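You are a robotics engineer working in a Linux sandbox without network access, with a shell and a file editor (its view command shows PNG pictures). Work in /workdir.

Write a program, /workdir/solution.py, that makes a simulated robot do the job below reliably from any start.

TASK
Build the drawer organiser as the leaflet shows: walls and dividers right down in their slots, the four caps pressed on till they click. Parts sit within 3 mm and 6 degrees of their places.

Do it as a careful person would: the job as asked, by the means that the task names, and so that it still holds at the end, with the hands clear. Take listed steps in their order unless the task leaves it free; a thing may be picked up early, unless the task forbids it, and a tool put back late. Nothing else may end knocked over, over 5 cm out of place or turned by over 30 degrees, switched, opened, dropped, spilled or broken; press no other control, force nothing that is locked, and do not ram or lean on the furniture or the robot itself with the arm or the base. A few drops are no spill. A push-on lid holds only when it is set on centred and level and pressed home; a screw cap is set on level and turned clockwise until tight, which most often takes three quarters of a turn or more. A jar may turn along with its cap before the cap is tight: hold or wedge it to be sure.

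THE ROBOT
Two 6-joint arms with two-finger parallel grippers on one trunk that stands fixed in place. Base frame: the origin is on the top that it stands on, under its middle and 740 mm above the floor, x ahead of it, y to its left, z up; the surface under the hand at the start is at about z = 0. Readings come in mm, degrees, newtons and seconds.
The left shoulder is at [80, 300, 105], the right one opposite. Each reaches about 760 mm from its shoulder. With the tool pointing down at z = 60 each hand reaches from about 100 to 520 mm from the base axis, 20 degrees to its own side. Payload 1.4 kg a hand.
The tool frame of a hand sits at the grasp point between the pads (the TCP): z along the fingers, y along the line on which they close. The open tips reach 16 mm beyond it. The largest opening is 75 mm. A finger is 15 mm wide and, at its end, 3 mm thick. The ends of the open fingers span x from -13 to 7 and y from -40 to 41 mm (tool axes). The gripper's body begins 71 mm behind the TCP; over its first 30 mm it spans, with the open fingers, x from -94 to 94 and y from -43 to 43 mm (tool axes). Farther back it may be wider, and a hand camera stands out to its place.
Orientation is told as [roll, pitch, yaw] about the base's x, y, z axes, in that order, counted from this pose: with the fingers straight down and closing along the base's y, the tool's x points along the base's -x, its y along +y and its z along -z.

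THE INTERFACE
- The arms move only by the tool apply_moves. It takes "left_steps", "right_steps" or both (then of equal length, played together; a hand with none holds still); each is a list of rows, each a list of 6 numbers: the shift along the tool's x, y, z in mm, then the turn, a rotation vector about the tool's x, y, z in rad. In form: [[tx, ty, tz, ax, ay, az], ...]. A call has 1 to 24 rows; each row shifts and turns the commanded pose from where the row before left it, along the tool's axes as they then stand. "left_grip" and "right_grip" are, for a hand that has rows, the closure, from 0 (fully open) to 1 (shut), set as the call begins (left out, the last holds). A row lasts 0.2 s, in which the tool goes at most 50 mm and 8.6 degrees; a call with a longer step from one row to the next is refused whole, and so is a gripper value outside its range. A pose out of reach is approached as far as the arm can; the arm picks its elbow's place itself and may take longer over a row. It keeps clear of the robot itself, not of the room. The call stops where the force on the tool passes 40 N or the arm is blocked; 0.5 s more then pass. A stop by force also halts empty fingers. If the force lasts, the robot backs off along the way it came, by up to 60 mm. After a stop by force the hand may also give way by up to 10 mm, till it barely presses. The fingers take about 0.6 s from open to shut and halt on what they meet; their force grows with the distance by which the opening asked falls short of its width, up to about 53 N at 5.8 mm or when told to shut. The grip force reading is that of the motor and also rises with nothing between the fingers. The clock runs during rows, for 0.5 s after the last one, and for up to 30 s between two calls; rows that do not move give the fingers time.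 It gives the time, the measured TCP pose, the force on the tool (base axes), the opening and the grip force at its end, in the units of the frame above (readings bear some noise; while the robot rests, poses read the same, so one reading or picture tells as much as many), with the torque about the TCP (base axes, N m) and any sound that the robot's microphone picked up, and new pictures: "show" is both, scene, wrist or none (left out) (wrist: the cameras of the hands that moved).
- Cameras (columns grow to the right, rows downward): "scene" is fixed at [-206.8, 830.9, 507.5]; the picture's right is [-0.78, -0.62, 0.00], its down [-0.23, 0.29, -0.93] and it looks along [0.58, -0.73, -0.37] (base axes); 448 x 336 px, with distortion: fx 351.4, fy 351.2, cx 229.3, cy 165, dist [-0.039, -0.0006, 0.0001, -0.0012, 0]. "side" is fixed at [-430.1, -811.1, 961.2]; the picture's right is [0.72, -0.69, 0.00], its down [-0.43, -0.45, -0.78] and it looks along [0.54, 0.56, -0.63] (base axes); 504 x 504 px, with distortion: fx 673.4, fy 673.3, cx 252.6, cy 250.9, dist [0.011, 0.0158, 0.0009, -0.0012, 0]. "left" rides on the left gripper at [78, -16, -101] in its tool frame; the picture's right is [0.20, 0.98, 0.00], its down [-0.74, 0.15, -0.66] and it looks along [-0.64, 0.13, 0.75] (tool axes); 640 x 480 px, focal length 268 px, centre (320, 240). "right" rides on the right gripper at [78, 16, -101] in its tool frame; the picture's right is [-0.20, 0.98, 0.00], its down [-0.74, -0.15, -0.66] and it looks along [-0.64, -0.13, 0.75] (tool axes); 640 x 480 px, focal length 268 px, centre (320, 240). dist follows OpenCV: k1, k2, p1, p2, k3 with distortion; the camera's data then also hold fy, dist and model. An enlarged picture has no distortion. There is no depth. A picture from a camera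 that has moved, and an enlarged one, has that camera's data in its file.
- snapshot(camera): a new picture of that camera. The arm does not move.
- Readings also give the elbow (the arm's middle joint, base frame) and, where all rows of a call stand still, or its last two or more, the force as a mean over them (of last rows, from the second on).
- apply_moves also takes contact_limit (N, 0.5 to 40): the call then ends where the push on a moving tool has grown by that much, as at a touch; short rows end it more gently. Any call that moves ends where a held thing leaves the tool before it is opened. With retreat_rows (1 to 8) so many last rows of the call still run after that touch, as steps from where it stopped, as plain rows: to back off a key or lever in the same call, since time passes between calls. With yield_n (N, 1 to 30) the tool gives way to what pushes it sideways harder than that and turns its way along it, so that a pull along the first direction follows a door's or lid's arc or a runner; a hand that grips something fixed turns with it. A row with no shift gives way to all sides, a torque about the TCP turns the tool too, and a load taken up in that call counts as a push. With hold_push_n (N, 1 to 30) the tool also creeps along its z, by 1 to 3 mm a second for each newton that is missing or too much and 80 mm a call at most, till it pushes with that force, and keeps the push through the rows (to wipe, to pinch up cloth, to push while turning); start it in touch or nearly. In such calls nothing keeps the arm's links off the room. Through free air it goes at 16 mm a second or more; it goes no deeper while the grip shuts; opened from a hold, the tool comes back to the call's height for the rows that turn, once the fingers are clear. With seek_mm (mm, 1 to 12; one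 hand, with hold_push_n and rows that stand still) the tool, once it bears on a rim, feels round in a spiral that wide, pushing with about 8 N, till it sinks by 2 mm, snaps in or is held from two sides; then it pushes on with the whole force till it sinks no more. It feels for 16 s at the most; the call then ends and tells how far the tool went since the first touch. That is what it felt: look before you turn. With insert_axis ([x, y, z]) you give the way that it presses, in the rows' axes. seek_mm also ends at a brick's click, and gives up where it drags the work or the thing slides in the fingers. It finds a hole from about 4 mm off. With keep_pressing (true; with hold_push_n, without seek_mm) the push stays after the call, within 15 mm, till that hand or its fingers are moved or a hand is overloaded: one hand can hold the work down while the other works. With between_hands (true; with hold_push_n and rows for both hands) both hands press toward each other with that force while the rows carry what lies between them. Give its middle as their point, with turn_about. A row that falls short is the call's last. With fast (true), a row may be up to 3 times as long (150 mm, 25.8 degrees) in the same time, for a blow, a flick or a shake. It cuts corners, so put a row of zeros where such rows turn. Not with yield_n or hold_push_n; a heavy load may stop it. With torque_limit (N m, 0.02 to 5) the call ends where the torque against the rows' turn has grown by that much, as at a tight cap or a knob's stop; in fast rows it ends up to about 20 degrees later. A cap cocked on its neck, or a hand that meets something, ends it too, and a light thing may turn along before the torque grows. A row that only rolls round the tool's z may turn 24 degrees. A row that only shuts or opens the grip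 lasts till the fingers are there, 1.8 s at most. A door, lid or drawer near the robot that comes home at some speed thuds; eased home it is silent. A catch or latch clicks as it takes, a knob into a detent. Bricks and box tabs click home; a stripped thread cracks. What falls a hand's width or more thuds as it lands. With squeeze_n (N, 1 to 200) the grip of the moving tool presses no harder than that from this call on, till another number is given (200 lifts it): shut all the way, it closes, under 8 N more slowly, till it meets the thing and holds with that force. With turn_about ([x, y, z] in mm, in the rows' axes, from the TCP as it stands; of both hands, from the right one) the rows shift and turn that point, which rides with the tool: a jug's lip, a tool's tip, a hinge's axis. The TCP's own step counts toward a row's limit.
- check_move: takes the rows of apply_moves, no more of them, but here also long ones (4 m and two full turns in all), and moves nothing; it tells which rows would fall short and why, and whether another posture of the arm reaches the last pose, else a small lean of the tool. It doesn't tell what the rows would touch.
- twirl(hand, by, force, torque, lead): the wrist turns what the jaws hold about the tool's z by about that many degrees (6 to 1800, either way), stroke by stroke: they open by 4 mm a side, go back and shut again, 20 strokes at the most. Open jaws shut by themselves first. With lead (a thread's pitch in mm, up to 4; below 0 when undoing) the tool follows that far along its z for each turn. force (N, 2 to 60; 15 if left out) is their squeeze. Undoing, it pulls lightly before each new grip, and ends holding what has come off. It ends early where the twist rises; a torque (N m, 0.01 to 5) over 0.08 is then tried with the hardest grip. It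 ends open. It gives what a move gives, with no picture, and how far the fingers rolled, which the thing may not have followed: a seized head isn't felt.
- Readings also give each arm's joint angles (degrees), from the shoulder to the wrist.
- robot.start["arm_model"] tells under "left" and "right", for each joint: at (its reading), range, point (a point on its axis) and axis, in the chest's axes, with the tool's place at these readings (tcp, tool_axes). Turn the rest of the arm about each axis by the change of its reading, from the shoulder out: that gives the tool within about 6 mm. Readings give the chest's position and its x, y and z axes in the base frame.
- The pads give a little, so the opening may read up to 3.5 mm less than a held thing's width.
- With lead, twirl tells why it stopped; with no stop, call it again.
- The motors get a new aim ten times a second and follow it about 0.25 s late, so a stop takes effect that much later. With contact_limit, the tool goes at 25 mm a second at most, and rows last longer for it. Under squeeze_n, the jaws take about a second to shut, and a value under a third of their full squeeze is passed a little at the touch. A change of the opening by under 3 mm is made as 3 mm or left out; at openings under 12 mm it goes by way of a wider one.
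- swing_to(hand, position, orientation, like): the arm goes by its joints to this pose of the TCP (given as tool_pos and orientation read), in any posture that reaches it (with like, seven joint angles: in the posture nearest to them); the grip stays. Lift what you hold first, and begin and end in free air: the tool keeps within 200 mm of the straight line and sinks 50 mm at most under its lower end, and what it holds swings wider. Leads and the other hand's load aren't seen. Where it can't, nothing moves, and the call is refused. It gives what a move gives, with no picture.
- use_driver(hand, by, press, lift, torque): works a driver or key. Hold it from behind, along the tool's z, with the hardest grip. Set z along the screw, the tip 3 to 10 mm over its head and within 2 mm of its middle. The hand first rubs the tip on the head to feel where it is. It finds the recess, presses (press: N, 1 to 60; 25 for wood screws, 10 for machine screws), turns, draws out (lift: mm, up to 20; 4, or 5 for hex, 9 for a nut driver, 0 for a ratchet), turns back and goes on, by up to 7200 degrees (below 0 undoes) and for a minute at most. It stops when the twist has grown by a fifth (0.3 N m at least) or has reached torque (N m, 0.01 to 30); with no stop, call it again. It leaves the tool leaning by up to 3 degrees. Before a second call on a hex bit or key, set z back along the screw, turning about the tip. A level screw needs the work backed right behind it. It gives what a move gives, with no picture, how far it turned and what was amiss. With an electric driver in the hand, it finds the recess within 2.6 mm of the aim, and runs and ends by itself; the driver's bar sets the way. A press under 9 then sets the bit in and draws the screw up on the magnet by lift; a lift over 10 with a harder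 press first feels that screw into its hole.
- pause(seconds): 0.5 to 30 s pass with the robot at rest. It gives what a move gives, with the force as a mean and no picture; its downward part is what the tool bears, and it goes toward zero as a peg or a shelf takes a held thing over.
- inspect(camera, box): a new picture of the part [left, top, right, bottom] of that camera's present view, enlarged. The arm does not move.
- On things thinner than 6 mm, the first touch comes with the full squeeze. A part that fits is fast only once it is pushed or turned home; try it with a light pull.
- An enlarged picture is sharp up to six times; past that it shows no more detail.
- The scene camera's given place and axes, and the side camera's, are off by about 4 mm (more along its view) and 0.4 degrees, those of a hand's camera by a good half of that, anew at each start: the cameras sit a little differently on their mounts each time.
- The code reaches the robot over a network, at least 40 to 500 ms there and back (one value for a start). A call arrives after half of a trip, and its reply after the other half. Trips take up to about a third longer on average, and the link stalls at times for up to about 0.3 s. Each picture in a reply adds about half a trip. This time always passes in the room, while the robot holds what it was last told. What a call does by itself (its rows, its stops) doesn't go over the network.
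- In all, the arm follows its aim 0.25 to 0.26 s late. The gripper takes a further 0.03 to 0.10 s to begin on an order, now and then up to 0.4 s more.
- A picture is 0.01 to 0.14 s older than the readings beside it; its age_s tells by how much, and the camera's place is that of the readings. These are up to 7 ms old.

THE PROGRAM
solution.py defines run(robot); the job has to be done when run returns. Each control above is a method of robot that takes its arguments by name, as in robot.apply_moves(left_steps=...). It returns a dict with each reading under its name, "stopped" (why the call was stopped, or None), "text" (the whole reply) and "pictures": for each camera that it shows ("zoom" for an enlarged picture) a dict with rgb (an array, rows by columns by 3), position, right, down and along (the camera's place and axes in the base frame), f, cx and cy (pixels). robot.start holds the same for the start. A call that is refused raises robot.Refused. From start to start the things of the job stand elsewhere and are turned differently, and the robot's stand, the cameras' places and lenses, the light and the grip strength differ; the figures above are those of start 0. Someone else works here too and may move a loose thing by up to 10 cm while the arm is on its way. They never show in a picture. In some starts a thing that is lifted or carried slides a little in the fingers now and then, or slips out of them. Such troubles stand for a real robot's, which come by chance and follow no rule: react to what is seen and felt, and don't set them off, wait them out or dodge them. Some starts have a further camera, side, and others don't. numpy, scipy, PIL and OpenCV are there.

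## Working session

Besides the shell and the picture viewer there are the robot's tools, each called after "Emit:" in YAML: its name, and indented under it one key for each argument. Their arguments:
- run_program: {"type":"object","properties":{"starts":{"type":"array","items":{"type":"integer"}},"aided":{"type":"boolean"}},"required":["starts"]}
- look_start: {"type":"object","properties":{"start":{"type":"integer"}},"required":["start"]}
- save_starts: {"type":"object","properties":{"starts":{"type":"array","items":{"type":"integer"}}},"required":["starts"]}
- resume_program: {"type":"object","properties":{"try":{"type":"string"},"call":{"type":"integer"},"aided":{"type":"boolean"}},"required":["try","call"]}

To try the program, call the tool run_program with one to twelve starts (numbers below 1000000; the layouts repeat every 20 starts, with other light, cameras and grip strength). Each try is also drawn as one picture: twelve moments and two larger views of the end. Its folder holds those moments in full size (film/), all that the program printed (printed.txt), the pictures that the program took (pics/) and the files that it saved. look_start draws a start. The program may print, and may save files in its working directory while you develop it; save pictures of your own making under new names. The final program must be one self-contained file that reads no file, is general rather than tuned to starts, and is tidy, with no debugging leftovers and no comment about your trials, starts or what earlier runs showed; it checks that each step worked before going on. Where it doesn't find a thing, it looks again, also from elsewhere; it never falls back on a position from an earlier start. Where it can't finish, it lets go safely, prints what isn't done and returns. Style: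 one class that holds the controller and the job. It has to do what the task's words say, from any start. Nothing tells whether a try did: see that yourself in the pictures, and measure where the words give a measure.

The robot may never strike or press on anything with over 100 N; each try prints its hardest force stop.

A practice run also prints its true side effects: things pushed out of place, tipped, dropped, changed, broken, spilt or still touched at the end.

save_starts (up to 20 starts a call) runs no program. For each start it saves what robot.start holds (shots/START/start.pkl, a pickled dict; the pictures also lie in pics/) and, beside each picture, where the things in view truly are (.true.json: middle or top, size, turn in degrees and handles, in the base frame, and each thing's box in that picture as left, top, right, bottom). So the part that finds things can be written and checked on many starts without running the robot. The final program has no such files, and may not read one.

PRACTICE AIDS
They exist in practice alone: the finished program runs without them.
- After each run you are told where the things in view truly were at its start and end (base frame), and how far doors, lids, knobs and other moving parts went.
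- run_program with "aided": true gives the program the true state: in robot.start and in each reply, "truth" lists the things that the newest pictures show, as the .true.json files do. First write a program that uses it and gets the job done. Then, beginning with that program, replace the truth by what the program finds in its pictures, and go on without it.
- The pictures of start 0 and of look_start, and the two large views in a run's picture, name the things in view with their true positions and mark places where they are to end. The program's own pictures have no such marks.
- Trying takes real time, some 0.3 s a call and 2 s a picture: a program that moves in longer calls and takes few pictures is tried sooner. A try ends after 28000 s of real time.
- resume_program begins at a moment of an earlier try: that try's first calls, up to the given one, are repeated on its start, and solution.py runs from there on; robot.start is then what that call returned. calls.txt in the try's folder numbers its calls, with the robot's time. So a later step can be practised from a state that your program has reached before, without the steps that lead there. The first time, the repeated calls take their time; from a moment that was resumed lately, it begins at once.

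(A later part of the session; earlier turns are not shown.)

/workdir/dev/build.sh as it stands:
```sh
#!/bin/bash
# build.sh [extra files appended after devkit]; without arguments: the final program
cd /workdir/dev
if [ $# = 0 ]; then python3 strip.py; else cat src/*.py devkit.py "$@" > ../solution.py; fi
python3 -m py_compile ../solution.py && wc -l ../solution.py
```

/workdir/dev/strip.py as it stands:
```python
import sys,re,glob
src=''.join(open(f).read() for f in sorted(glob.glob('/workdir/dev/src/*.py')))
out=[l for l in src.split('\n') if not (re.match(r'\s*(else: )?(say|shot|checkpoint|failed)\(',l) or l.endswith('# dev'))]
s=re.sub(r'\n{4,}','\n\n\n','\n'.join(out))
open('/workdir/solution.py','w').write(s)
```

Emit:
run_program:
  starts: [290,310,330,300,301,302,303,306,308,316]
  aided: true

```text
start 290: the program ran to its end; ended at 2037 s after 1209 calls; force stops 0; side effects: none; picture: runs/051_start290/film.png
truly, at the start (base frame, mm): organiser bottom middle [334.0, -109.0, 6.0], turned -169.0 degrees; corner post middle [369.0, 274.0, 21.0], turned -28.0 degrees; corner post middle [430.0, 31.0, 19.0], turned -79.0 degrees; corner post middle [405.0, 174.0, 41.0], turned -90.0 degrees; corner post middle [382.0, 81.0, 41.0], turned 82.0 degrees; long organiser wall middle [248.0, 205.0, 37.0], turned -90.0 degrees; short organiser wall middle [325.0, -311.0, 37.0], turned 0.0 degrees; long organiser wall middle [294.0, 205.0, 37.0], turned -90.0 degrees; short organiser wall middle [325.0, -359.0, 37.0], turned 0.0 degrees; long divider middle [338.0, 205.0, 37.0], turned -90.0 degrees; cross divider middle [325.0, -407.0, 37.0], turned 0.0 degrees; cross divider middle [326.0, -455.0, 37.0], turned 0.0 degrees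; cross divider middle [326.0, -503.0, 37.0], turned 0.0 degrees; post cap middle [524.0, 273.0, 9.0], turned -179.0 degrees; post cap middle [382.0, 235.0, 17.0], turned -31.0 degrees; post cap middle [470.0, 174.0, 19.0], turned -90.0 degrees
truly, at the end (base frame, mm): organiser bottom middle [334.0, -109.0, 6.0], turned -169.0 degrees; corner post middle [196.0, -45.0, 35.0], turned -79.0 degrees; corner post middle [438.0, 1.0, 35.0], turned -169.0 degrees; corner post middle [229.0, -218.0, 35.0], turned 11.0 degrees; corner post middle [471.0, -173.0, 35.0], turned 100.0 degrees; long organiser wall middle [318.0, -22.0, 40.0], turned -169.0 degrees; short organiser wall middle [455.0, -86.0, 40.0], turned -79.0 degrees; long organiser wall middle [350.0, -195.0, 40.0], turned -169.0 degrees; short organiser wall middle [212.0, -131.0, 40.0], turned 101.0 degrees; long divider middle [334.0, -108.0, 40.0], turned -169.0 degrees; cross divider middle [402.0, -95.0, 40.0], turned -79.0 degrees; cross divider middle [350.0, -105.0, 40.0], turned 101.0 degrees; cross divider middle [289.0, -117.0, 40.0], turned 101.0 degrees; post cap middle [229.0, -218.0, 68.0], turned 100.0 degrees; post cap middle [471.0, -173.0, 68.0], turned -80.0 degrees; post cap middle [438.0, 1.0, 68.0], turned -169.0 degrees
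The organiser is built.
failed 0

start 310: the program ran to its end; ended at 2184 s after 1312 calls; force stops 1, the hardest at 43 N; side effects: none; picture: runs/051_start310/film.png
truly, at the start (base frame, mm): organiser bottom middle [334.0, -109.0, 6.0], turned -169.0 degrees; corner post middle [369.0, 274.0, 21.0], turned -28.0 degrees; corner post middle [430.0, 31.0, 19.0], turned -79.0 degrees; corner post middle [405.0, 174.0, 41.0], turned -90.0 degrees; corner post middle [382.0, 81.0, 41.0], turned 82.0 degrees; long organiser wall middle [248.0, 205.0, 37.0], turned -90.0 degrees; short organiser wall middle [325.0, -311.0, 37.0], turned 0.0 degrees; long organiser wall middle [294.0, 205.0, 37.0], turned -90.0 degrees; short organiser wall middle [325.0, -359.0, 37.0], turned 0.0 degrees; long divider middle [338.0, 205.0, 37.0], turned -90.0 degrees; cross divider middle [325.0, -407.0, 37.0], turned 0.0 degrees; cross divider middle [326.0, -455.0, 37.0], turned 0.0 degrees; cross divider middle [326.0, -503.0, 37.0], turned 0.0 degrees; post cap middle [524.0, 273.0, 9.0], turned -179.0 degrees; post cap middle [382.0, 235.0, 17.0], turned -31.0 degrees; post cap middle [470.0, 174.0, 19.0], turned -90.0 degrees
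truly, at the end (base frame, mm): organiser bottom middle [334.0, -109.0, 6.0], turned -169.0 degrees; corner post middle [197.0, -46.0, 35.0], turned -79.0 degrees; corner post middle [439.0, 0.0, 35.0], turned -169.0 degrees; corner post middle [230.0, -219.0, 35.0], turned 11.0 degrees; corner post middle [472.0, -173.0, 35.0], turned 101.0 degrees; long organiser wall middle [318.0, -22.0, 40.0], turned -169.0 degrees; short organiser wall middle [455.0, -87.0, 40.0], turned -79.0 degrees; long organiser wall middle [351.0, -196.0, 40.0], turned -169.0 degrees; short organiser wall middle [213.0, -132.0, 40.0], turned 101.0 degrees; long divider middle [335.0, -110.0, 40.0], turned -169.0 degrees; cross divider middle [403.0, -96.0, 40.0], turned -79.0 degrees; cross divider middle [351.0, -106.0, 40.0], turned 101.0 degrees; cross divider middle [290.0, -118.0, 40.0], turned 101.0 degrees; post cap middle [230.0, -219.0, 68.0], turned 101.0 degrees; post cap middle [197.0, -46.0, 68.0], turned 101.0 degrees; post cap middle [472.0, -173.0, 68.0], turned -169.0 degrees
The organiser is built.
failed 2

start 330: the program ran to its end; ended at 2311 s after 1210 calls; force stops 0; side effects: none; picture: runs/051_start330/film.png
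truly, at the start (base frame, mm): organiser bottom middle [334.0, -109.0, 6.0], turned -169.0 degrees; corner post middle [369.0, 274.0, 21.0], turned -28.0 degrees; corner post middle [430.0, 31.0, 19.0], turned -79.0 degrees; corner post middle [405.0, 174.0, 41.0], turned -90.0 degrees; corner post middle [382.0, 81.0, 41.0], turned 82.0 degrees; long organiser wall middle [248.0, 205.0, 37.0], turned -90.0 degrees; short organiser wall middle [325.0, -311.0, 37.0], turned 0.0 degrees; long organiser wall middle [294.0, 205.0, 37.0], turned -90.0 degrees; short organiser wall middle [325.0, -359.0, 37.0], turned 0.0 degrees; long divider middle [338.0, 205.0, 37.0], turned -90.0 degrees; cross divider middle [325.0, -407.0, 37.0], turned 0.0 degrees; cross divider middle [326.0, -455.0, 37.0], turned 0.0 degrees; cross divider middle [326.0, -503.0, 37.0], turned 0.0 degrees; post cap middle [524.0, 273.0, 9.0], turned -179.0 degrees; post cap middle [382.0, 235.0, 17.0], turned -31.0 degrees; post cap middle [470.0, 174.0, 19.0], turned -90.0 degrees
truly, at the end (base frame, mm): organiser bottom middle [334.0, -109.0, 6.0], turned -169.0 degrees; corner post middle [196.0, -46.0, 35.0], turned -80.0 degrees; corner post middle [438.0, 0.0, 35.0], turned -169.0 degrees; corner post middle [229.0, -219.0, 35.0], turned 11.0 degrees; corner post middle [471.0, -173.0, 35.0], turned 101.0 degrees; long organiser wall middle [317.0, -23.0, 40.0], turned -169.0 degrees; short organiser wall middle [455.0, -87.0, 40.0], turned -80.0 degrees; long organiser wall middle [350.0, -196.0, 40.0], turned -169.0 degrees; short organiser wall middle [213.0, -133.0, 40.0], turned 101.0 degrees; long divider middle [334.0, -110.0, 40.0], turned -169.0 degrees; cross divider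 middle [402.0, -97.0, 40.0], turned -79.0 degrees; cross divider middle [350.0, -107.0, 40.0], turned 101.0 degrees; cross divider middle [289.0, -119.0, 40.0], turned 101.0 degrees; post cap middle [196.0, -46.0, 68.0], turned -169.0 degrees; post cap middle [229.0, -219.0, 68.0], turned 11.0 degrees; post cap middle [471.0, -173.0, 68.0], turned 10.0 degrees
The organiser is built.
failed 3

start 300: the program ran to its end; ended at 2091 s after 1165 calls; force stops 0; side effects: none; picture: runs/051_start300/film.png
truly, at the start (base frame, mm): organiser bottom middle [310.0, -68.0, 6.0], turned -1.0 degrees; corner post middle [377.0, 328.0, 41.0], turned -166.0 degrees; corner post middle [435.0, 96.0, 32.0], turned 102.0 degrees; corner post middle [405.0, 224.0, 41.0], turned -90.0 degrees; corner post middle [375.0, 130.0, 41.0], turned -27.0 degrees; long organiser wall middle [248.0, 255.0, 37.0], turned -90.0 degrees; short organiser wall middle [353.0, -248.0, 37.0], turned -11.0 degrees; long organiser wall middle [294.0, 255.0, 37.0], turned -90.0 degrees; short organiser wall middle [344.0, -295.0, 37.0], turned -11.0 degrees; long divider middle [340.0, 255.0, 37.0], turned -90.0 degrees; cross divider middle [335.0, -342.0, 37.0], turned -11.0 degrees; cross divider middle [326.0, -389.0, 37.0], turned -11.0 degrees; cross divider middle [317.0, -436.0, 37.0], turned -11.0 degrees; post cap middle [438.0, 359.0, 18.0], turned 39.0 degrees; post cap middle [470.0, 286.0, 19.0], turned -90.0 degrees; post cap middle [470.0, 224.0, 19.0], turned -90.0 degrees
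truly, at the end (base frame, mm): organiser bottom middle [310.0, -68.0, 6.0], turned -1.0 degrees; corner post middle [186.0, -154.0, 35.0], turned -1.0 degrees; corner post middle [434.0, 18.0, 35.0], turned 179.0 degrees; corner post middle [189.0, 22.0, 35.0], turned -91.0 degrees; corner post middle [432.0, -158.0, 35.0], turned 89.0 degrees; long organiser wall middle [311.0, 20.0, 40.0], turned -1.0 degrees; short organiser wall middle [433.0, -70.0, 40.0], turned 89.0 degrees; long organiser wall middle [309.0, -156.0, 40.0], turned -1.0 degrees; short organiser wall middle [187.0, -66.0, 40.0], turned 89.0 degrees; long divider middle [310.0, -69.0, 40.0], turned -1.0 degrees; cross divider middle [356.0, -69.0, 40.0], turned 89.0 degrees; cross divider middle [294.0, -68.0, 40.0], turned 89.0 degrees; cross divider middle [240.0, -68.0, 40.0], turned 89.0 degrees; post cap middle [186.0, -154.0, 68.0], turned -1.0 degrees; post cap middle [432.0, -158.0, 68.0], turned 89.0 degrees; post cap middle [434.0, 18.0, 68.0], turned -91.0 degrees
The organiser is built.
failed 7

start 301: the program ran to its end; ended at 2366 s after 1293 calls; force stops 1, the hardest at 44 N; side effects: none; picture: runs/051_start301/film.png
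truly, at the start (base frame, mm): organiser bottom middle [351.0, 23.0, 6.0], turned -177.0 degrees; corner post middle [405.0, 448.0, 41.0], turned -90.0 degrees; corner post middle [390.0, 201.0, 32.0], turned -43.0 degrees; corner post middle [405.0, 324.0, 41.0], turned -90.0 degrees; corner post middle [405.0, 262.0, 41.0], turned -90.0 degrees; long organiser wall middle [248.0, 355.0, 37.0], turned -90.0 degrees; short organiser wall middle [335.0, -160.0, 37.0], turned 0.0 degrees; long organiser wall middle [294.0, 355.0, 37.0], turned -90.0 degrees; short organiser wall middle [335.0, -208.0, 37.0], turned 0.0 degrees; long divider middle [340.0, 355.0, 37.0], turned -90.0 degrees; cross divider middle [335.0, -256.0, 37.0], turned 0.0 degrees; cross divider middle [334.0, -304.0, 37.0], turned 0.0 degrees; cross divider middle [334.0, -352.0, 37.0], turned 0.0 degrees; post cap middle [496.0, 455.0, 18.0], turned -170.0 degrees; post cap middle [431.0, 376.0, 18.0], turned 86.0 degrees; post cap middle [470.0, 324.0, 19.0], turned -90.0 degrees
truly, at the end (base frame, mm): organiser bottom middle [351.0, 23.0, 6.0], turned -177.0 degrees; corner post middle [223.0, 104.0, 35.0], turned -87.0 degrees; corner post middle [469.0, 118.0, 35.0], turned -177.0 degrees; corner post middle [479.0, -58.0, 35.0], turned 93.0 degrees; corner post middle [233.0, -72.0, 35.0], turned 3.0 degrees; long organiser wall middle [356.0, -65.0, 40.0], turned -177.0 degrees; short organiser wall middle [475.0, 30.0, 40.0], turned -87.0 degrees; long organiser wall middle [347.0, 111.0, 40.0], turned -177.0 degrees; short organiser wall middle [228.0, 16.0, 40.0], turned 93.0 degrees; long divider middle [352.0, 22.0, 40.0], turned -177.0 degrees; cross divider middle [421.0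, 26.0, 40.0], turned 93.0 degrees; cross divider middle [367.0, 23.0, 40.0], turned 93.0 degrees; cross divider middle [306.0, 20.0, 40.0], turned 93.0 degrees; post cap middle [223.0, 104.0, 68.0], turned -86.0 degrees; post cap middle [479.0, -58.0, 68.0], turned 93.0 degrees; post cap middle [469.0, 118.0, 68.0], turned -87.0 degrees
The organiser is built.
failed 2

start 302: the program ran to its end; ended at 2232 s after 1226 calls; force stops 0; side effects: none; picture: runs/051_start302/film.png
truly, at the start (base frame, mm): organiser bottom middle [325.0, 47.0, 6.0], turned 91.0 degrees; corner post middle [405.0, 448.0, 41.0], turned -90.0 degrees; corner post middle [470.0, 234.0, 41.0], turned -148.0 degrees; corner post middle [369.0, 308.0, 38.0], turned -5.0 degrees; corner post middle [384.0, 166.0, 24.0], turned 30.0 degrees; long organiser wall middle [248.0, 355.0, 37.0], turned -90.0 degrees; short organiser wall middle [283.0, -167.0, 37.0], turned 4.0 degrees; long organiser wall middle [294.0, 355.0, 37.0], turned -90.0 degrees; short organiser wall middle [286.0, -214.0, 37.0], turned 4.0 degrees; long divider middle [338.0, 355.0, 37.0], turned -90.0 degrees; cross divider middle [289.0, -262.0, 37.0], turned 4.0 degrees; cross divider middle [293.0, -310.0, 37.0], turned 4.0 degrees; cross divider middle [296.0, -358.0, 37.0], turned 4.0 degrees; post cap middle [470.0, 448.0, 19.0], turned -90.0 degrees; post cap middle [446.0, 361.0, 17.0], turned 33.0 degrees; post cap middle [494.0, 306.0, 17.0], turned 55.0 degrees
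truly, at the end (base frame, mm): organiser bottom middle [325.0, 47.0, 6.0], turned 91.0 degrees; corner post middle [239.0, -77.0, 35.0], turned 1.0 degrees; corner post middle [411.0, 172.0, 35.0], turned -179.0 degrees; corner post middle [235.0, 168.0, 35.0], turned -89.0 degrees; corner post middle [416.0, -74.0, 35.0], turned 91.0 degrees; long organiser wall middle [413.0, 49.0, 40.0], turned 91.0 degrees; short organiser wall middle [327.0, -76.0, 40.0], turned 1.0 degrees; long organiser wall middle [237.0, 46.0, 40.0], turned 91.0 degrees; short organiser wall middle [322.0, 170.0, 40.0], turned 1.0 degrees; long divider middle [324.0, 47.0, 40.0], turned 91.0 degrees; cross divider middle [326.0, -23.0, 40.0], turned 1.0 degrees; cross divider middle [324.0, 31.0, 40.0], turned 1.0 degrees; cross divider middle [323.0, 93.0, 40.0], turned 1.0 degrees; post cap middle [416.0, -74.0, 68.0], turned 91.0 degrees; post cap middle [235.0, 168.0, 68.0], turned 91.0 degrees; post cap middle [239.0, -77.0, 68.0], turned 91.0 degrees
The organiser is built.
failed 4

start 303: the program ran to its end; ended at 1544 s after 941 calls; force stops 0; side effects: none; picture: runs/051_start303/film.png
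truly, at the start (base frame, mm): organiser bottom middle [360.0, -50.0, 6.0], turned -90.0 degrees; corner post middle [398.0, 350.0, 41.0], turned -93.0 degrees; corner post middle [524.0, 85.0, 32.0], turned -73.0 degrees; corner post middle [392.0, 226.0, 41.0], turned -93.0 degrees; corner post middle [389.0, 164.0, 41.0], turned -93.0 degrees; long organiser wall middle [237.0, 265.0, 37.0], turned -93.0 degrees; short organiser wall middle [322.0, -244.0, 37.0], turned -7.0 degrees; long organiser wall middle [283.0, 263.0, 37.0], turned -93.0 degrees; short organiser wall middle [316.0, -292.0, 37.0], turned -7.0 degrees; long divider middle [329.0, 260.0, 37.0], turned -93.0 degrees; cross divider middle [310.0, -339.0, 37.0], turned -7.0 degrees; cross divider middle [304.0, -387.0, 37.0], turned -7.0 degrees; cross divider middle [298.0, -435.0, 37.0], turned -7.0 degrees; post cap middle [463.0, 347.0, 19.0], turned -93.0 degrees; post cap middle [434.0, 277.0, 18.0], turned -80.0 degrees; post cap middle [481.0, 227.0, 17.0], turned 2.0 degrees
truly, at the end (base frame, mm): organiser bottom middle [360.0, -50.0, 6.0], turned -90.0 degrees; corner post middle [272.0, -173.0, 35.0], turned 0.0 degrees; corner post middle [448.0, 73.0, 35.0], turned -179.0 degrees; corner post middle [272.0, 73.0, 35.0], turned -90.0 degrees; corner post middle [448.0, -173.0, 35.0], turned 90.0 degrees; long organiser wall middle [448.0, -50.0, 40.0], turned -90.0 degrees; short organiser wall middle [360.0, 73.0, 40.0], turned 0.0 degrees; long organiser wall middle [272.0, -50.0, 40.0], turned -90.0 degrees; short organiser wall middle [360.0, -173.0, 40.0], turned 0.0 degrees; long divider middle [361.0, -50.0, 40.0], turned -90.0 degrees; cross divider middle [361.0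, 20.0, 40.0], turned 0.0 degrees; cross divider middle [361.0, -34.0, 40.0], turned 0.0 degrees; cross divider middle [361.0, -96.0, 40.0], turned 0.0 degrees; post cap middle [272.0, 73.0, 68.0], turned 0.0 degrees; post cap middle [448.0, 73.0, 68.0], turned -89.0 degrees; post cap middle [272.0, -173.0, 68.0], turned 0.0 degrees
The organiser is built.
failed 1

start 306: the program ran to its end; ended at 2014 s after 1219 calls; force stops 1, the hardest at 40 N; side effects: none; picture: runs/051_start306/film.png
truly, at the start (base frame, mm): organiser bottom middle [355.0, -167.0, 6.0], turned 3.0 degrees; corner post middle [405.0, 248.0, 41.0], turned -90.0 degrees; corner post middle [405.0, 186.0, 41.0], turned -90.0 degrees; corner post middle [365.0, 93.0, 21.0], turned 18.0 degrees; corner post middle [455.0, -7.0, 12.0], turned 60.0 degrees; long organiser wall middle [248.0, 155.0, 37.0], turned -90.0 degrees; short organiser wall middle [282.0, -345.0, 37.0], turned 10.0 degrees; long organiser wall middle [294.0, 155.0, 37.0], turned -90.0 degrees; short organiser wall middle [290.0, -392.0, 37.0], turned 10.0 degrees; long divider middle [340.0, 155.0, 37.0], turned -90.0 degrees; cross divider middle [298.0, -440.0, 37.0], turned 10.0 degrees; cross divider middle [307.0, -487.0, 37.0], turned 10.0 degrees; cross divider middle [315.0, -534.0, 37.0], turned 10.0 degrees; post cap middle [470.0, 248.0, 19.0], turned -90.0 degrees; post cap middle [433.0, 146.0, 17.0], turned -8.0 degrees; post cap middle [470.0, 124.0, 19.0], turned -90.0 degrees
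truly, at the end (base frame, mm): organiser bottom middle [356.0, -167.0, 6.0], turned 3.0 degrees; corner post middle [483.0, -249.0, 35.0], turned 93.0 degrees; corner post middle [474.0, -73.0, 35.0], turned -177.0 degrees; corner post middle [228.0, -86.0, 35.0], turned -87.0 degrees; corner post middle [237.0, -262.0, 35.0], turned 3.0 degrees; long organiser wall middle [352.0, -79.0, 40.0], turned -177.0 degrees; short organiser wall middle [479.0, -161.0, 40.0], turned 93.0 degrees; long organiser wall middle [360.0, -255.0, 40.0], turned -177.0 degrees; short organiser wall middle [233.0, -173.0, 40.0], turned 93.0 degrees; long divider middle [356.0, -167.0, 40.0], turned -177.0 degrees; cross divider middle [426.0, -164.0, 40.0], turned 93.0 degrees; cross divider middle [372.0, -167.0, 40.0], turned 93.0 degrees; cross divider middle [310.0, -170.0, 40.0], turned 93.0 degrees; post cap middle [483.0, -249.0, 68.0], turned 3.0 degrees; post cap middle [237.0, -262.0, 68.0], turned -87.0 degrees; post cap middle [474.0, -73.0, 68.0], turned -87.0 degrees
The organiser is built.
failed 1

start 308: the program ran to its end; ended at 1729 s after 1175 calls; force stops 0; side effects: none; picture: runs/051_start308/film.png
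truly, at the start (base frame, mm): organiser bottom middle [374.0, -148.0, 6.0], turned -172.0 degrees; corner post middle [405.0, 298.0, 41.0], turned -90.0 degrees; corner post middle [535.0, 49.0, 32.0], turned 177.0 degrees; corner post middle [372.0, 183.0, 41.0], turned 11.0 degrees; corner post middle [377.0, 127.0, 41.0], turned 93.0 degrees; long organiser wall middle [248.0, 205.0, 37.0], turned -90.0 degrees; short organiser wall middle [294.0, -315.0, 37.0], turned -4.0 degrees; long organiser wall middle [294.0, 205.0, 37.0], turned -90.0 degrees; short organiser wall middle [291.0, -363.0, 37.0], turned -4.0 degrees; long divider middle [340.0, 205.0, 37.0], turned -90.0 degrees; cross divider middle [288.0, -410.0, 37.0], turned -4.0 degrees; cross divider middle [285.0, -458.0, 37.0], turned -4.0 degrees; cross divider middle [282.0, -506.0, 37.0], turned -4.0 degrees; post cap middle [502.0, 299.0, 18.0], turned 73.0 degrees; post cap middle [431.0, 241.0, 17.0], turned 69.0 degrees; post cap middle [470.0, 174.0, 19.0], turned -90.0 degrees
truly, at the end (base frame, mm): organiser bottom middle [374.0, -148.0, 6.0], turned -172.0 degrees; corner post middle [239.0, -79.0, 35.0], turned -82.0 degrees; corner post middle [483.0, -43.0, 35.0], turned -171.0 degrees; corner post middle [265.0, -253.0, 35.0], turned 8.0 degrees; corner post middle [508.0, -217.0, 35.0], turned 98.0 degrees; long organiser wall middle [360.0, -61.0, 40.0], turned -172.0 degrees; short organiser wall middle [252.0, -166.0, 40.0], turned 99.0 degrees; long organiser wall middle [387.0, -235.0, 40.0], turned -172.0 degrees; short organiser wall middle [495.0, -130.0, 40.0], turned -82.0 degrees; long divider middle [374.0, -149.0, 40.0], turned -172.0 degrees; cross divider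 middle [443.0, -139.0, 40.0], turned 99.0 degrees; cross divider middle [389.0, -146.0, 40.0], turned 99.0 degrees; cross divider middle [328.0, -155.0, 40.0], turned 99.0 degrees; post cap middle [508.0, -217.0, 68.0], turned 8.0 degrees; post cap middle [483.0, -43.0, 68.0], turned 8.0 degrees; post cap middle [239.0, -79.0, 68.0], turned -171.0 degrees
The organiser is built.
failed 0

start 316: the program ran to its end; ended at 1858 s after 1192 calls; force stops 1, the hardest at 45 N; side effects: none; picture: runs/051_start316/film.png
truly, at the start (base frame, mm): organiser bottom middle [339.0, -3.0, 6.0], turned -84.0 degrees; corner post middle [429.0, 404.0, 41.0], turned 19.0 degrees; corner post middle [405.0, 336.0, 41.0], turned -90.0 degrees; corner post middle [448.0, 140.0, 12.0], turned 46.0 degrees; corner post middle [369.0, 241.0, 21.0], turned 16.0 degrees; long organiser wall middle [248.0, 305.0, 37.0], turned -90.0 degrees; short organiser wall middle [265.0, -206.0, 37.0], turned 7.0 degrees; long organiser wall middle [294.0, 305.0, 37.0], turned -90.0 degrees; short organiser wall middle [270.0, -254.0, 37.0], turned 7.0 degrees; long divider middle [338.0, 305.0, 37.0], turned -90.0 degrees; cross divider middle [276.0, -301.0, 37.0], turned 7.0 degrees; cross divider middle [281.0, -349.0, 37.0], turned 7.0 degrees; cross divider middle [287.0, -397.0, 37.0], turned 7.0 degrees; post cap middle [500.0, 398.0, 18.0], turned -64.0 degrees; post cap middle [503.0, 343.0, 18.0], turned -54.0 degrees; post cap middle [495.0, 203.0, 18.0], turned -116.0 degrees
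truly, at the end (base frame, mm): organiser bottom middle [339.0, -3.0, 6.0], turned -84.0 degrees; corner post middle [415.0, 128.0, 35.0], turned -174.0 degrees; corner post middle [439.0, -117.0, 35.0], turned 96.0 degrees; corner post middle [239.0, 110.0, 35.0], turned -84.0 degrees; corner post middle [264.0, -135.0, 35.0], turned 6.0 degrees; long organiser wall middle [427.0, 6.0, 40.0], turned 96.0 degrees; short organiser wall middle [327.0, 120.0, 40.0], turned 6.0 degrees; long organiser wall middle [252.0, -12.0, 40.0], turned 96.0 degrees; short organiser wall middle [352.0, -126.0, 40.0], turned 6.0 degrees; long divider middle [339.0, -4.0, 40.0], turned 96.0 degrees; cross divider middle [335.0, 42.0, 40.0], turned 6.0 degrees; cross divider middle [341.0, -19.0, 40.0], turned 6.0 degrees; cross divider middle [346.0, -73.0, 40.0], turned 6.0 degrees; post cap middle [239.0, 110.0, 68.0], turned -174.0 degrees; post cap middle [439.0, -117.0, 68.0], turned -175.0 degrees; post cap middle [264.0, -135.0, 68.0], turned -174.0 degrees
The organiser is built.
failed 1
```

```bash
cd /workdir; cp -r dev/src dev/src_051; for s in 290 310 330 300 301 302 303 306 308 316; do echo "== $s: $(grep -h '^MODE\|^INJECTED\|^FLIPPED\|^MEND CAP\|^SKIPPED\|STOP\|^UNSEATED\|^HIGH\|^LOST\|^LAY\|^CAME' runs/051_start$s/say.txt | cut -c1-48 | tr '\n' ';') | way up: $(grep '^way up' runs/051_start$s/say.txt | awk '{printf "%d ", $3}') | clicks $(grep -ci 'click' runs/051_start$s/say.txt)"; done; grep "^PLAN\|^FAILED\|^INJ\|^sight cap\|^examine cap\|^width" runs/051_start300/say.txt | sed -n '/INJ/,$p' | cut -c1-120 | head -24;  grep -B3 "^FAILED" runs/051_start300/say.txt | cut -c1-110
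```

```text
== 290: MODE ; | way up: 45 50 42 35 32 56 35 55 36  | clicks 0
== 310: MODE seat;INJECTED [377.6 236.7  25.3] [ 0.6 -0.3 -0.8];[1062] STOP stopped in row 1 (right hand): the f;MEND CAP loose 1 25.94; | way up: 53 10 43 0 0 0 42 40 12 36 13 36 33  | clicks 0
== 330: MODE hand;INJECTED [378.1 235.2  23.8] [ 0.6 -0.3 -0.7];FLIPPED; | way up: 38 31 36 -24 54 36 56 37 36 36  | clicks 0
== 300: MODE seat;INJECTED [415.9 364.   28.3] [-0. -0. -1.];FLIPPED;FLIPPED; | way up: 35 -18 -6 -67 48 40 28 0 0 0 10 29 30  | clicks 0
== 301: MODE seat;INJECTED [489.5 460.5  28. ] [-0.1  0.  -1. ];[1151] STOP stopped in row 1 (left hand): the fo;MEND CAP loose 1 25.13; | way up: 39 46 43 0 0 0 27 30  | clicks 0
== 302: MODE hand;[591] STOP stopped in row 8 (left hand): the hel;LOST long wall 0.00 [295.9 335.2 127.5];[801] STOP stopped in row 7 (left hand): the hel;LOST long divider 0.00 [341.1 354.1  72.1];INJECTED [440.1 356.9  27.2] [ 0.6  0.4 -0.7];FLIPPED; | way up: 53 48 47 -21 31 66  | clicks 0
== 303: MODE soft;SKIPPED PRESS;SKIPPED PRESS;MEND CAP loose 1 0.85;MEND CAP loose 1 0.76; | way up: 46 57 39 28  | clicks 0
== 306: MODE seat;INJECTED [443.8 143.1  25.8] [-0.6  0.1 -0.8];[979] STOP stopped in row 1 (right hand): the fo;MEND CAP loose 1 33.28; | way up: 36 25 43 0 0 0 0 0 5 57 40 8 46 32  | clicks 0
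== 308: MODE soft;SKIPPED PRESS;SKIPPED PRESS;MEND CAP loose 1 1.65;MEND CAP loose 1 0.63; | way up: 33 30 46 31 25 33 61 49  | clicks 0
== 316: MODE seat;INJECTED [505.6 197.7  27.2] [-0.1  0.  -1. ];[1055] STOP stopped in row 1 (right hand): the f;MEND CAP loose 1 25.21; | way up: 52 45 36 0 0 0 27 35  | clicks 0
INJECTED [415.9 364.   28.3] [-0. -0. -1.]
PLAN 749 cap loose [448. 228.  19.] -> [123.  88.] left put 4.11 t22 cpu55 mb406
sight cap left q 0.90 47 [ 1.9 -0.6 -1.2 -0.8 -0.7 -0.7]
width 22.90
PLAN 763 cap held [450. 228.  18.] -> [123.  88.] left put 1.57 t22 cpu56 mb406
PLAN 796 cap loose [447. 291.  19.] -> [123. -88.] left put 7.79 t23 cpu61 mb406
sight cap left q 0.86 70 [ 0.8  0.6  0.2  0.2 -0.2 -0.1]
width 22.90
PLAN 807 cap held [448. 292.  19.] -> [123. -88.] left put 3.12 t24 cpu62 mb406
FAILED 817
PLAN 817 cap held [448. 292.  19.] -> [123. -88.] left hand over 12.08 t24 cpu65 mb406
FAILED 828
PLAN 828 cap held [448. 292.  19.] -> [123. -88.] left set down 9.15 t24 cpu68 mb406
FAILED 838
PLAN 838 cap held [448. 292.  19.] -> [123. -88.] left set down 9.43 t25 cpu70 mb406
PLAN 855 cap loose [210.  85.   8.] -> [123. -88.] right put 2.44 t25 cpu75 mb406
sight cap right q 0.97 52 [ 1.1 -0.6 -0.2  1.   2.9  0.5]
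width 22.90
PLAN 867 cap held [211.  85.   8.] -> [123. -88.] right put 2.26 t26 cpu76 mb406
PLAN 896 cap loose [416. 364.  28.] -> [-123.  -88.] left hand over 13.83 t27 cpu82 mb406
sight cap left q 0.19 55 [ 1.2 -6.5 -0.2 -0.7  1.3 -3.3]
FAILED 901
examine cap [423.2 356.7  19. ] q 0.74 mg 54.63 col 0.86 tilt 43.15
PLAN 910 cap loose [423. 357.  19.] -> [-123.  -88.] left put 4.22 t27 cpu84 mb406
plate left 0 [-0.2 -0.  -0.1]
calibrate right 0.94 99
hold 2 0.80 0.85 302 mv 0.53  [-0.3  0.1  0.5  0.2 -0.8 -0.2]
FAILED 430
--
hold 2 0.18 0.66 76 mv 10.16  [-0.5 -0.5 -0.1 -0.1  2.6  0. ]
way up -18.26
FLIPPED
FAILED 817
--
hold 2 0.24 0.62 93 mv 6.52 SLID [ 2.9 -0.3 -6.1 -0.2 -1.5 -0. ]
way up -67.08
FLIPPED
FAILED 828
--
witness [0.6] [-113.  -107.1  184.8]
hold 2 0.72 0.77 61 mv 0.18  [ 0.7 -1.2 -0.  -0.1  2.4 -0.2]
way up 48.83
FAILED 838
--
push right 18 [-0.4 -0.3 -3.3] [ 0.9  1.  15.7]
PLAN 896 cap loose [416. 364.  28.] -> [-123.  -88.] left hand over 13.83 t27 cpu82 mb406
sight cap left q 0.19 55 [ 1.2 -6.5 -0.2 -0.7  1.3 -3.3]
FAILED 901
--
width 22.90
PLAN 920 cap held [423. 357.  18.] -> [-123.  -88.] left put 2.71 t27 cpu84 mb406
NO ROUTE 952 left [ 7.7 18.6 94.  49.7  3.3 10.3] [-93.6  41.9  58.2  74.3  31.2 -82.7] [ 42.7  20.  475.  182
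FAILED 952
PLAN 952 cap held [423. 357.  18.] -> [-123.  -88.] left put 8.57 t28 cpu90 mb406
NO ROUTE 993 left [ 7.7 18.6 94.  49.7  3.3 10.3] [-93.6  41.9  58.2  74.3  31.2 -82.7] [ 42.7  20.  475.  182
FAILED 993
```

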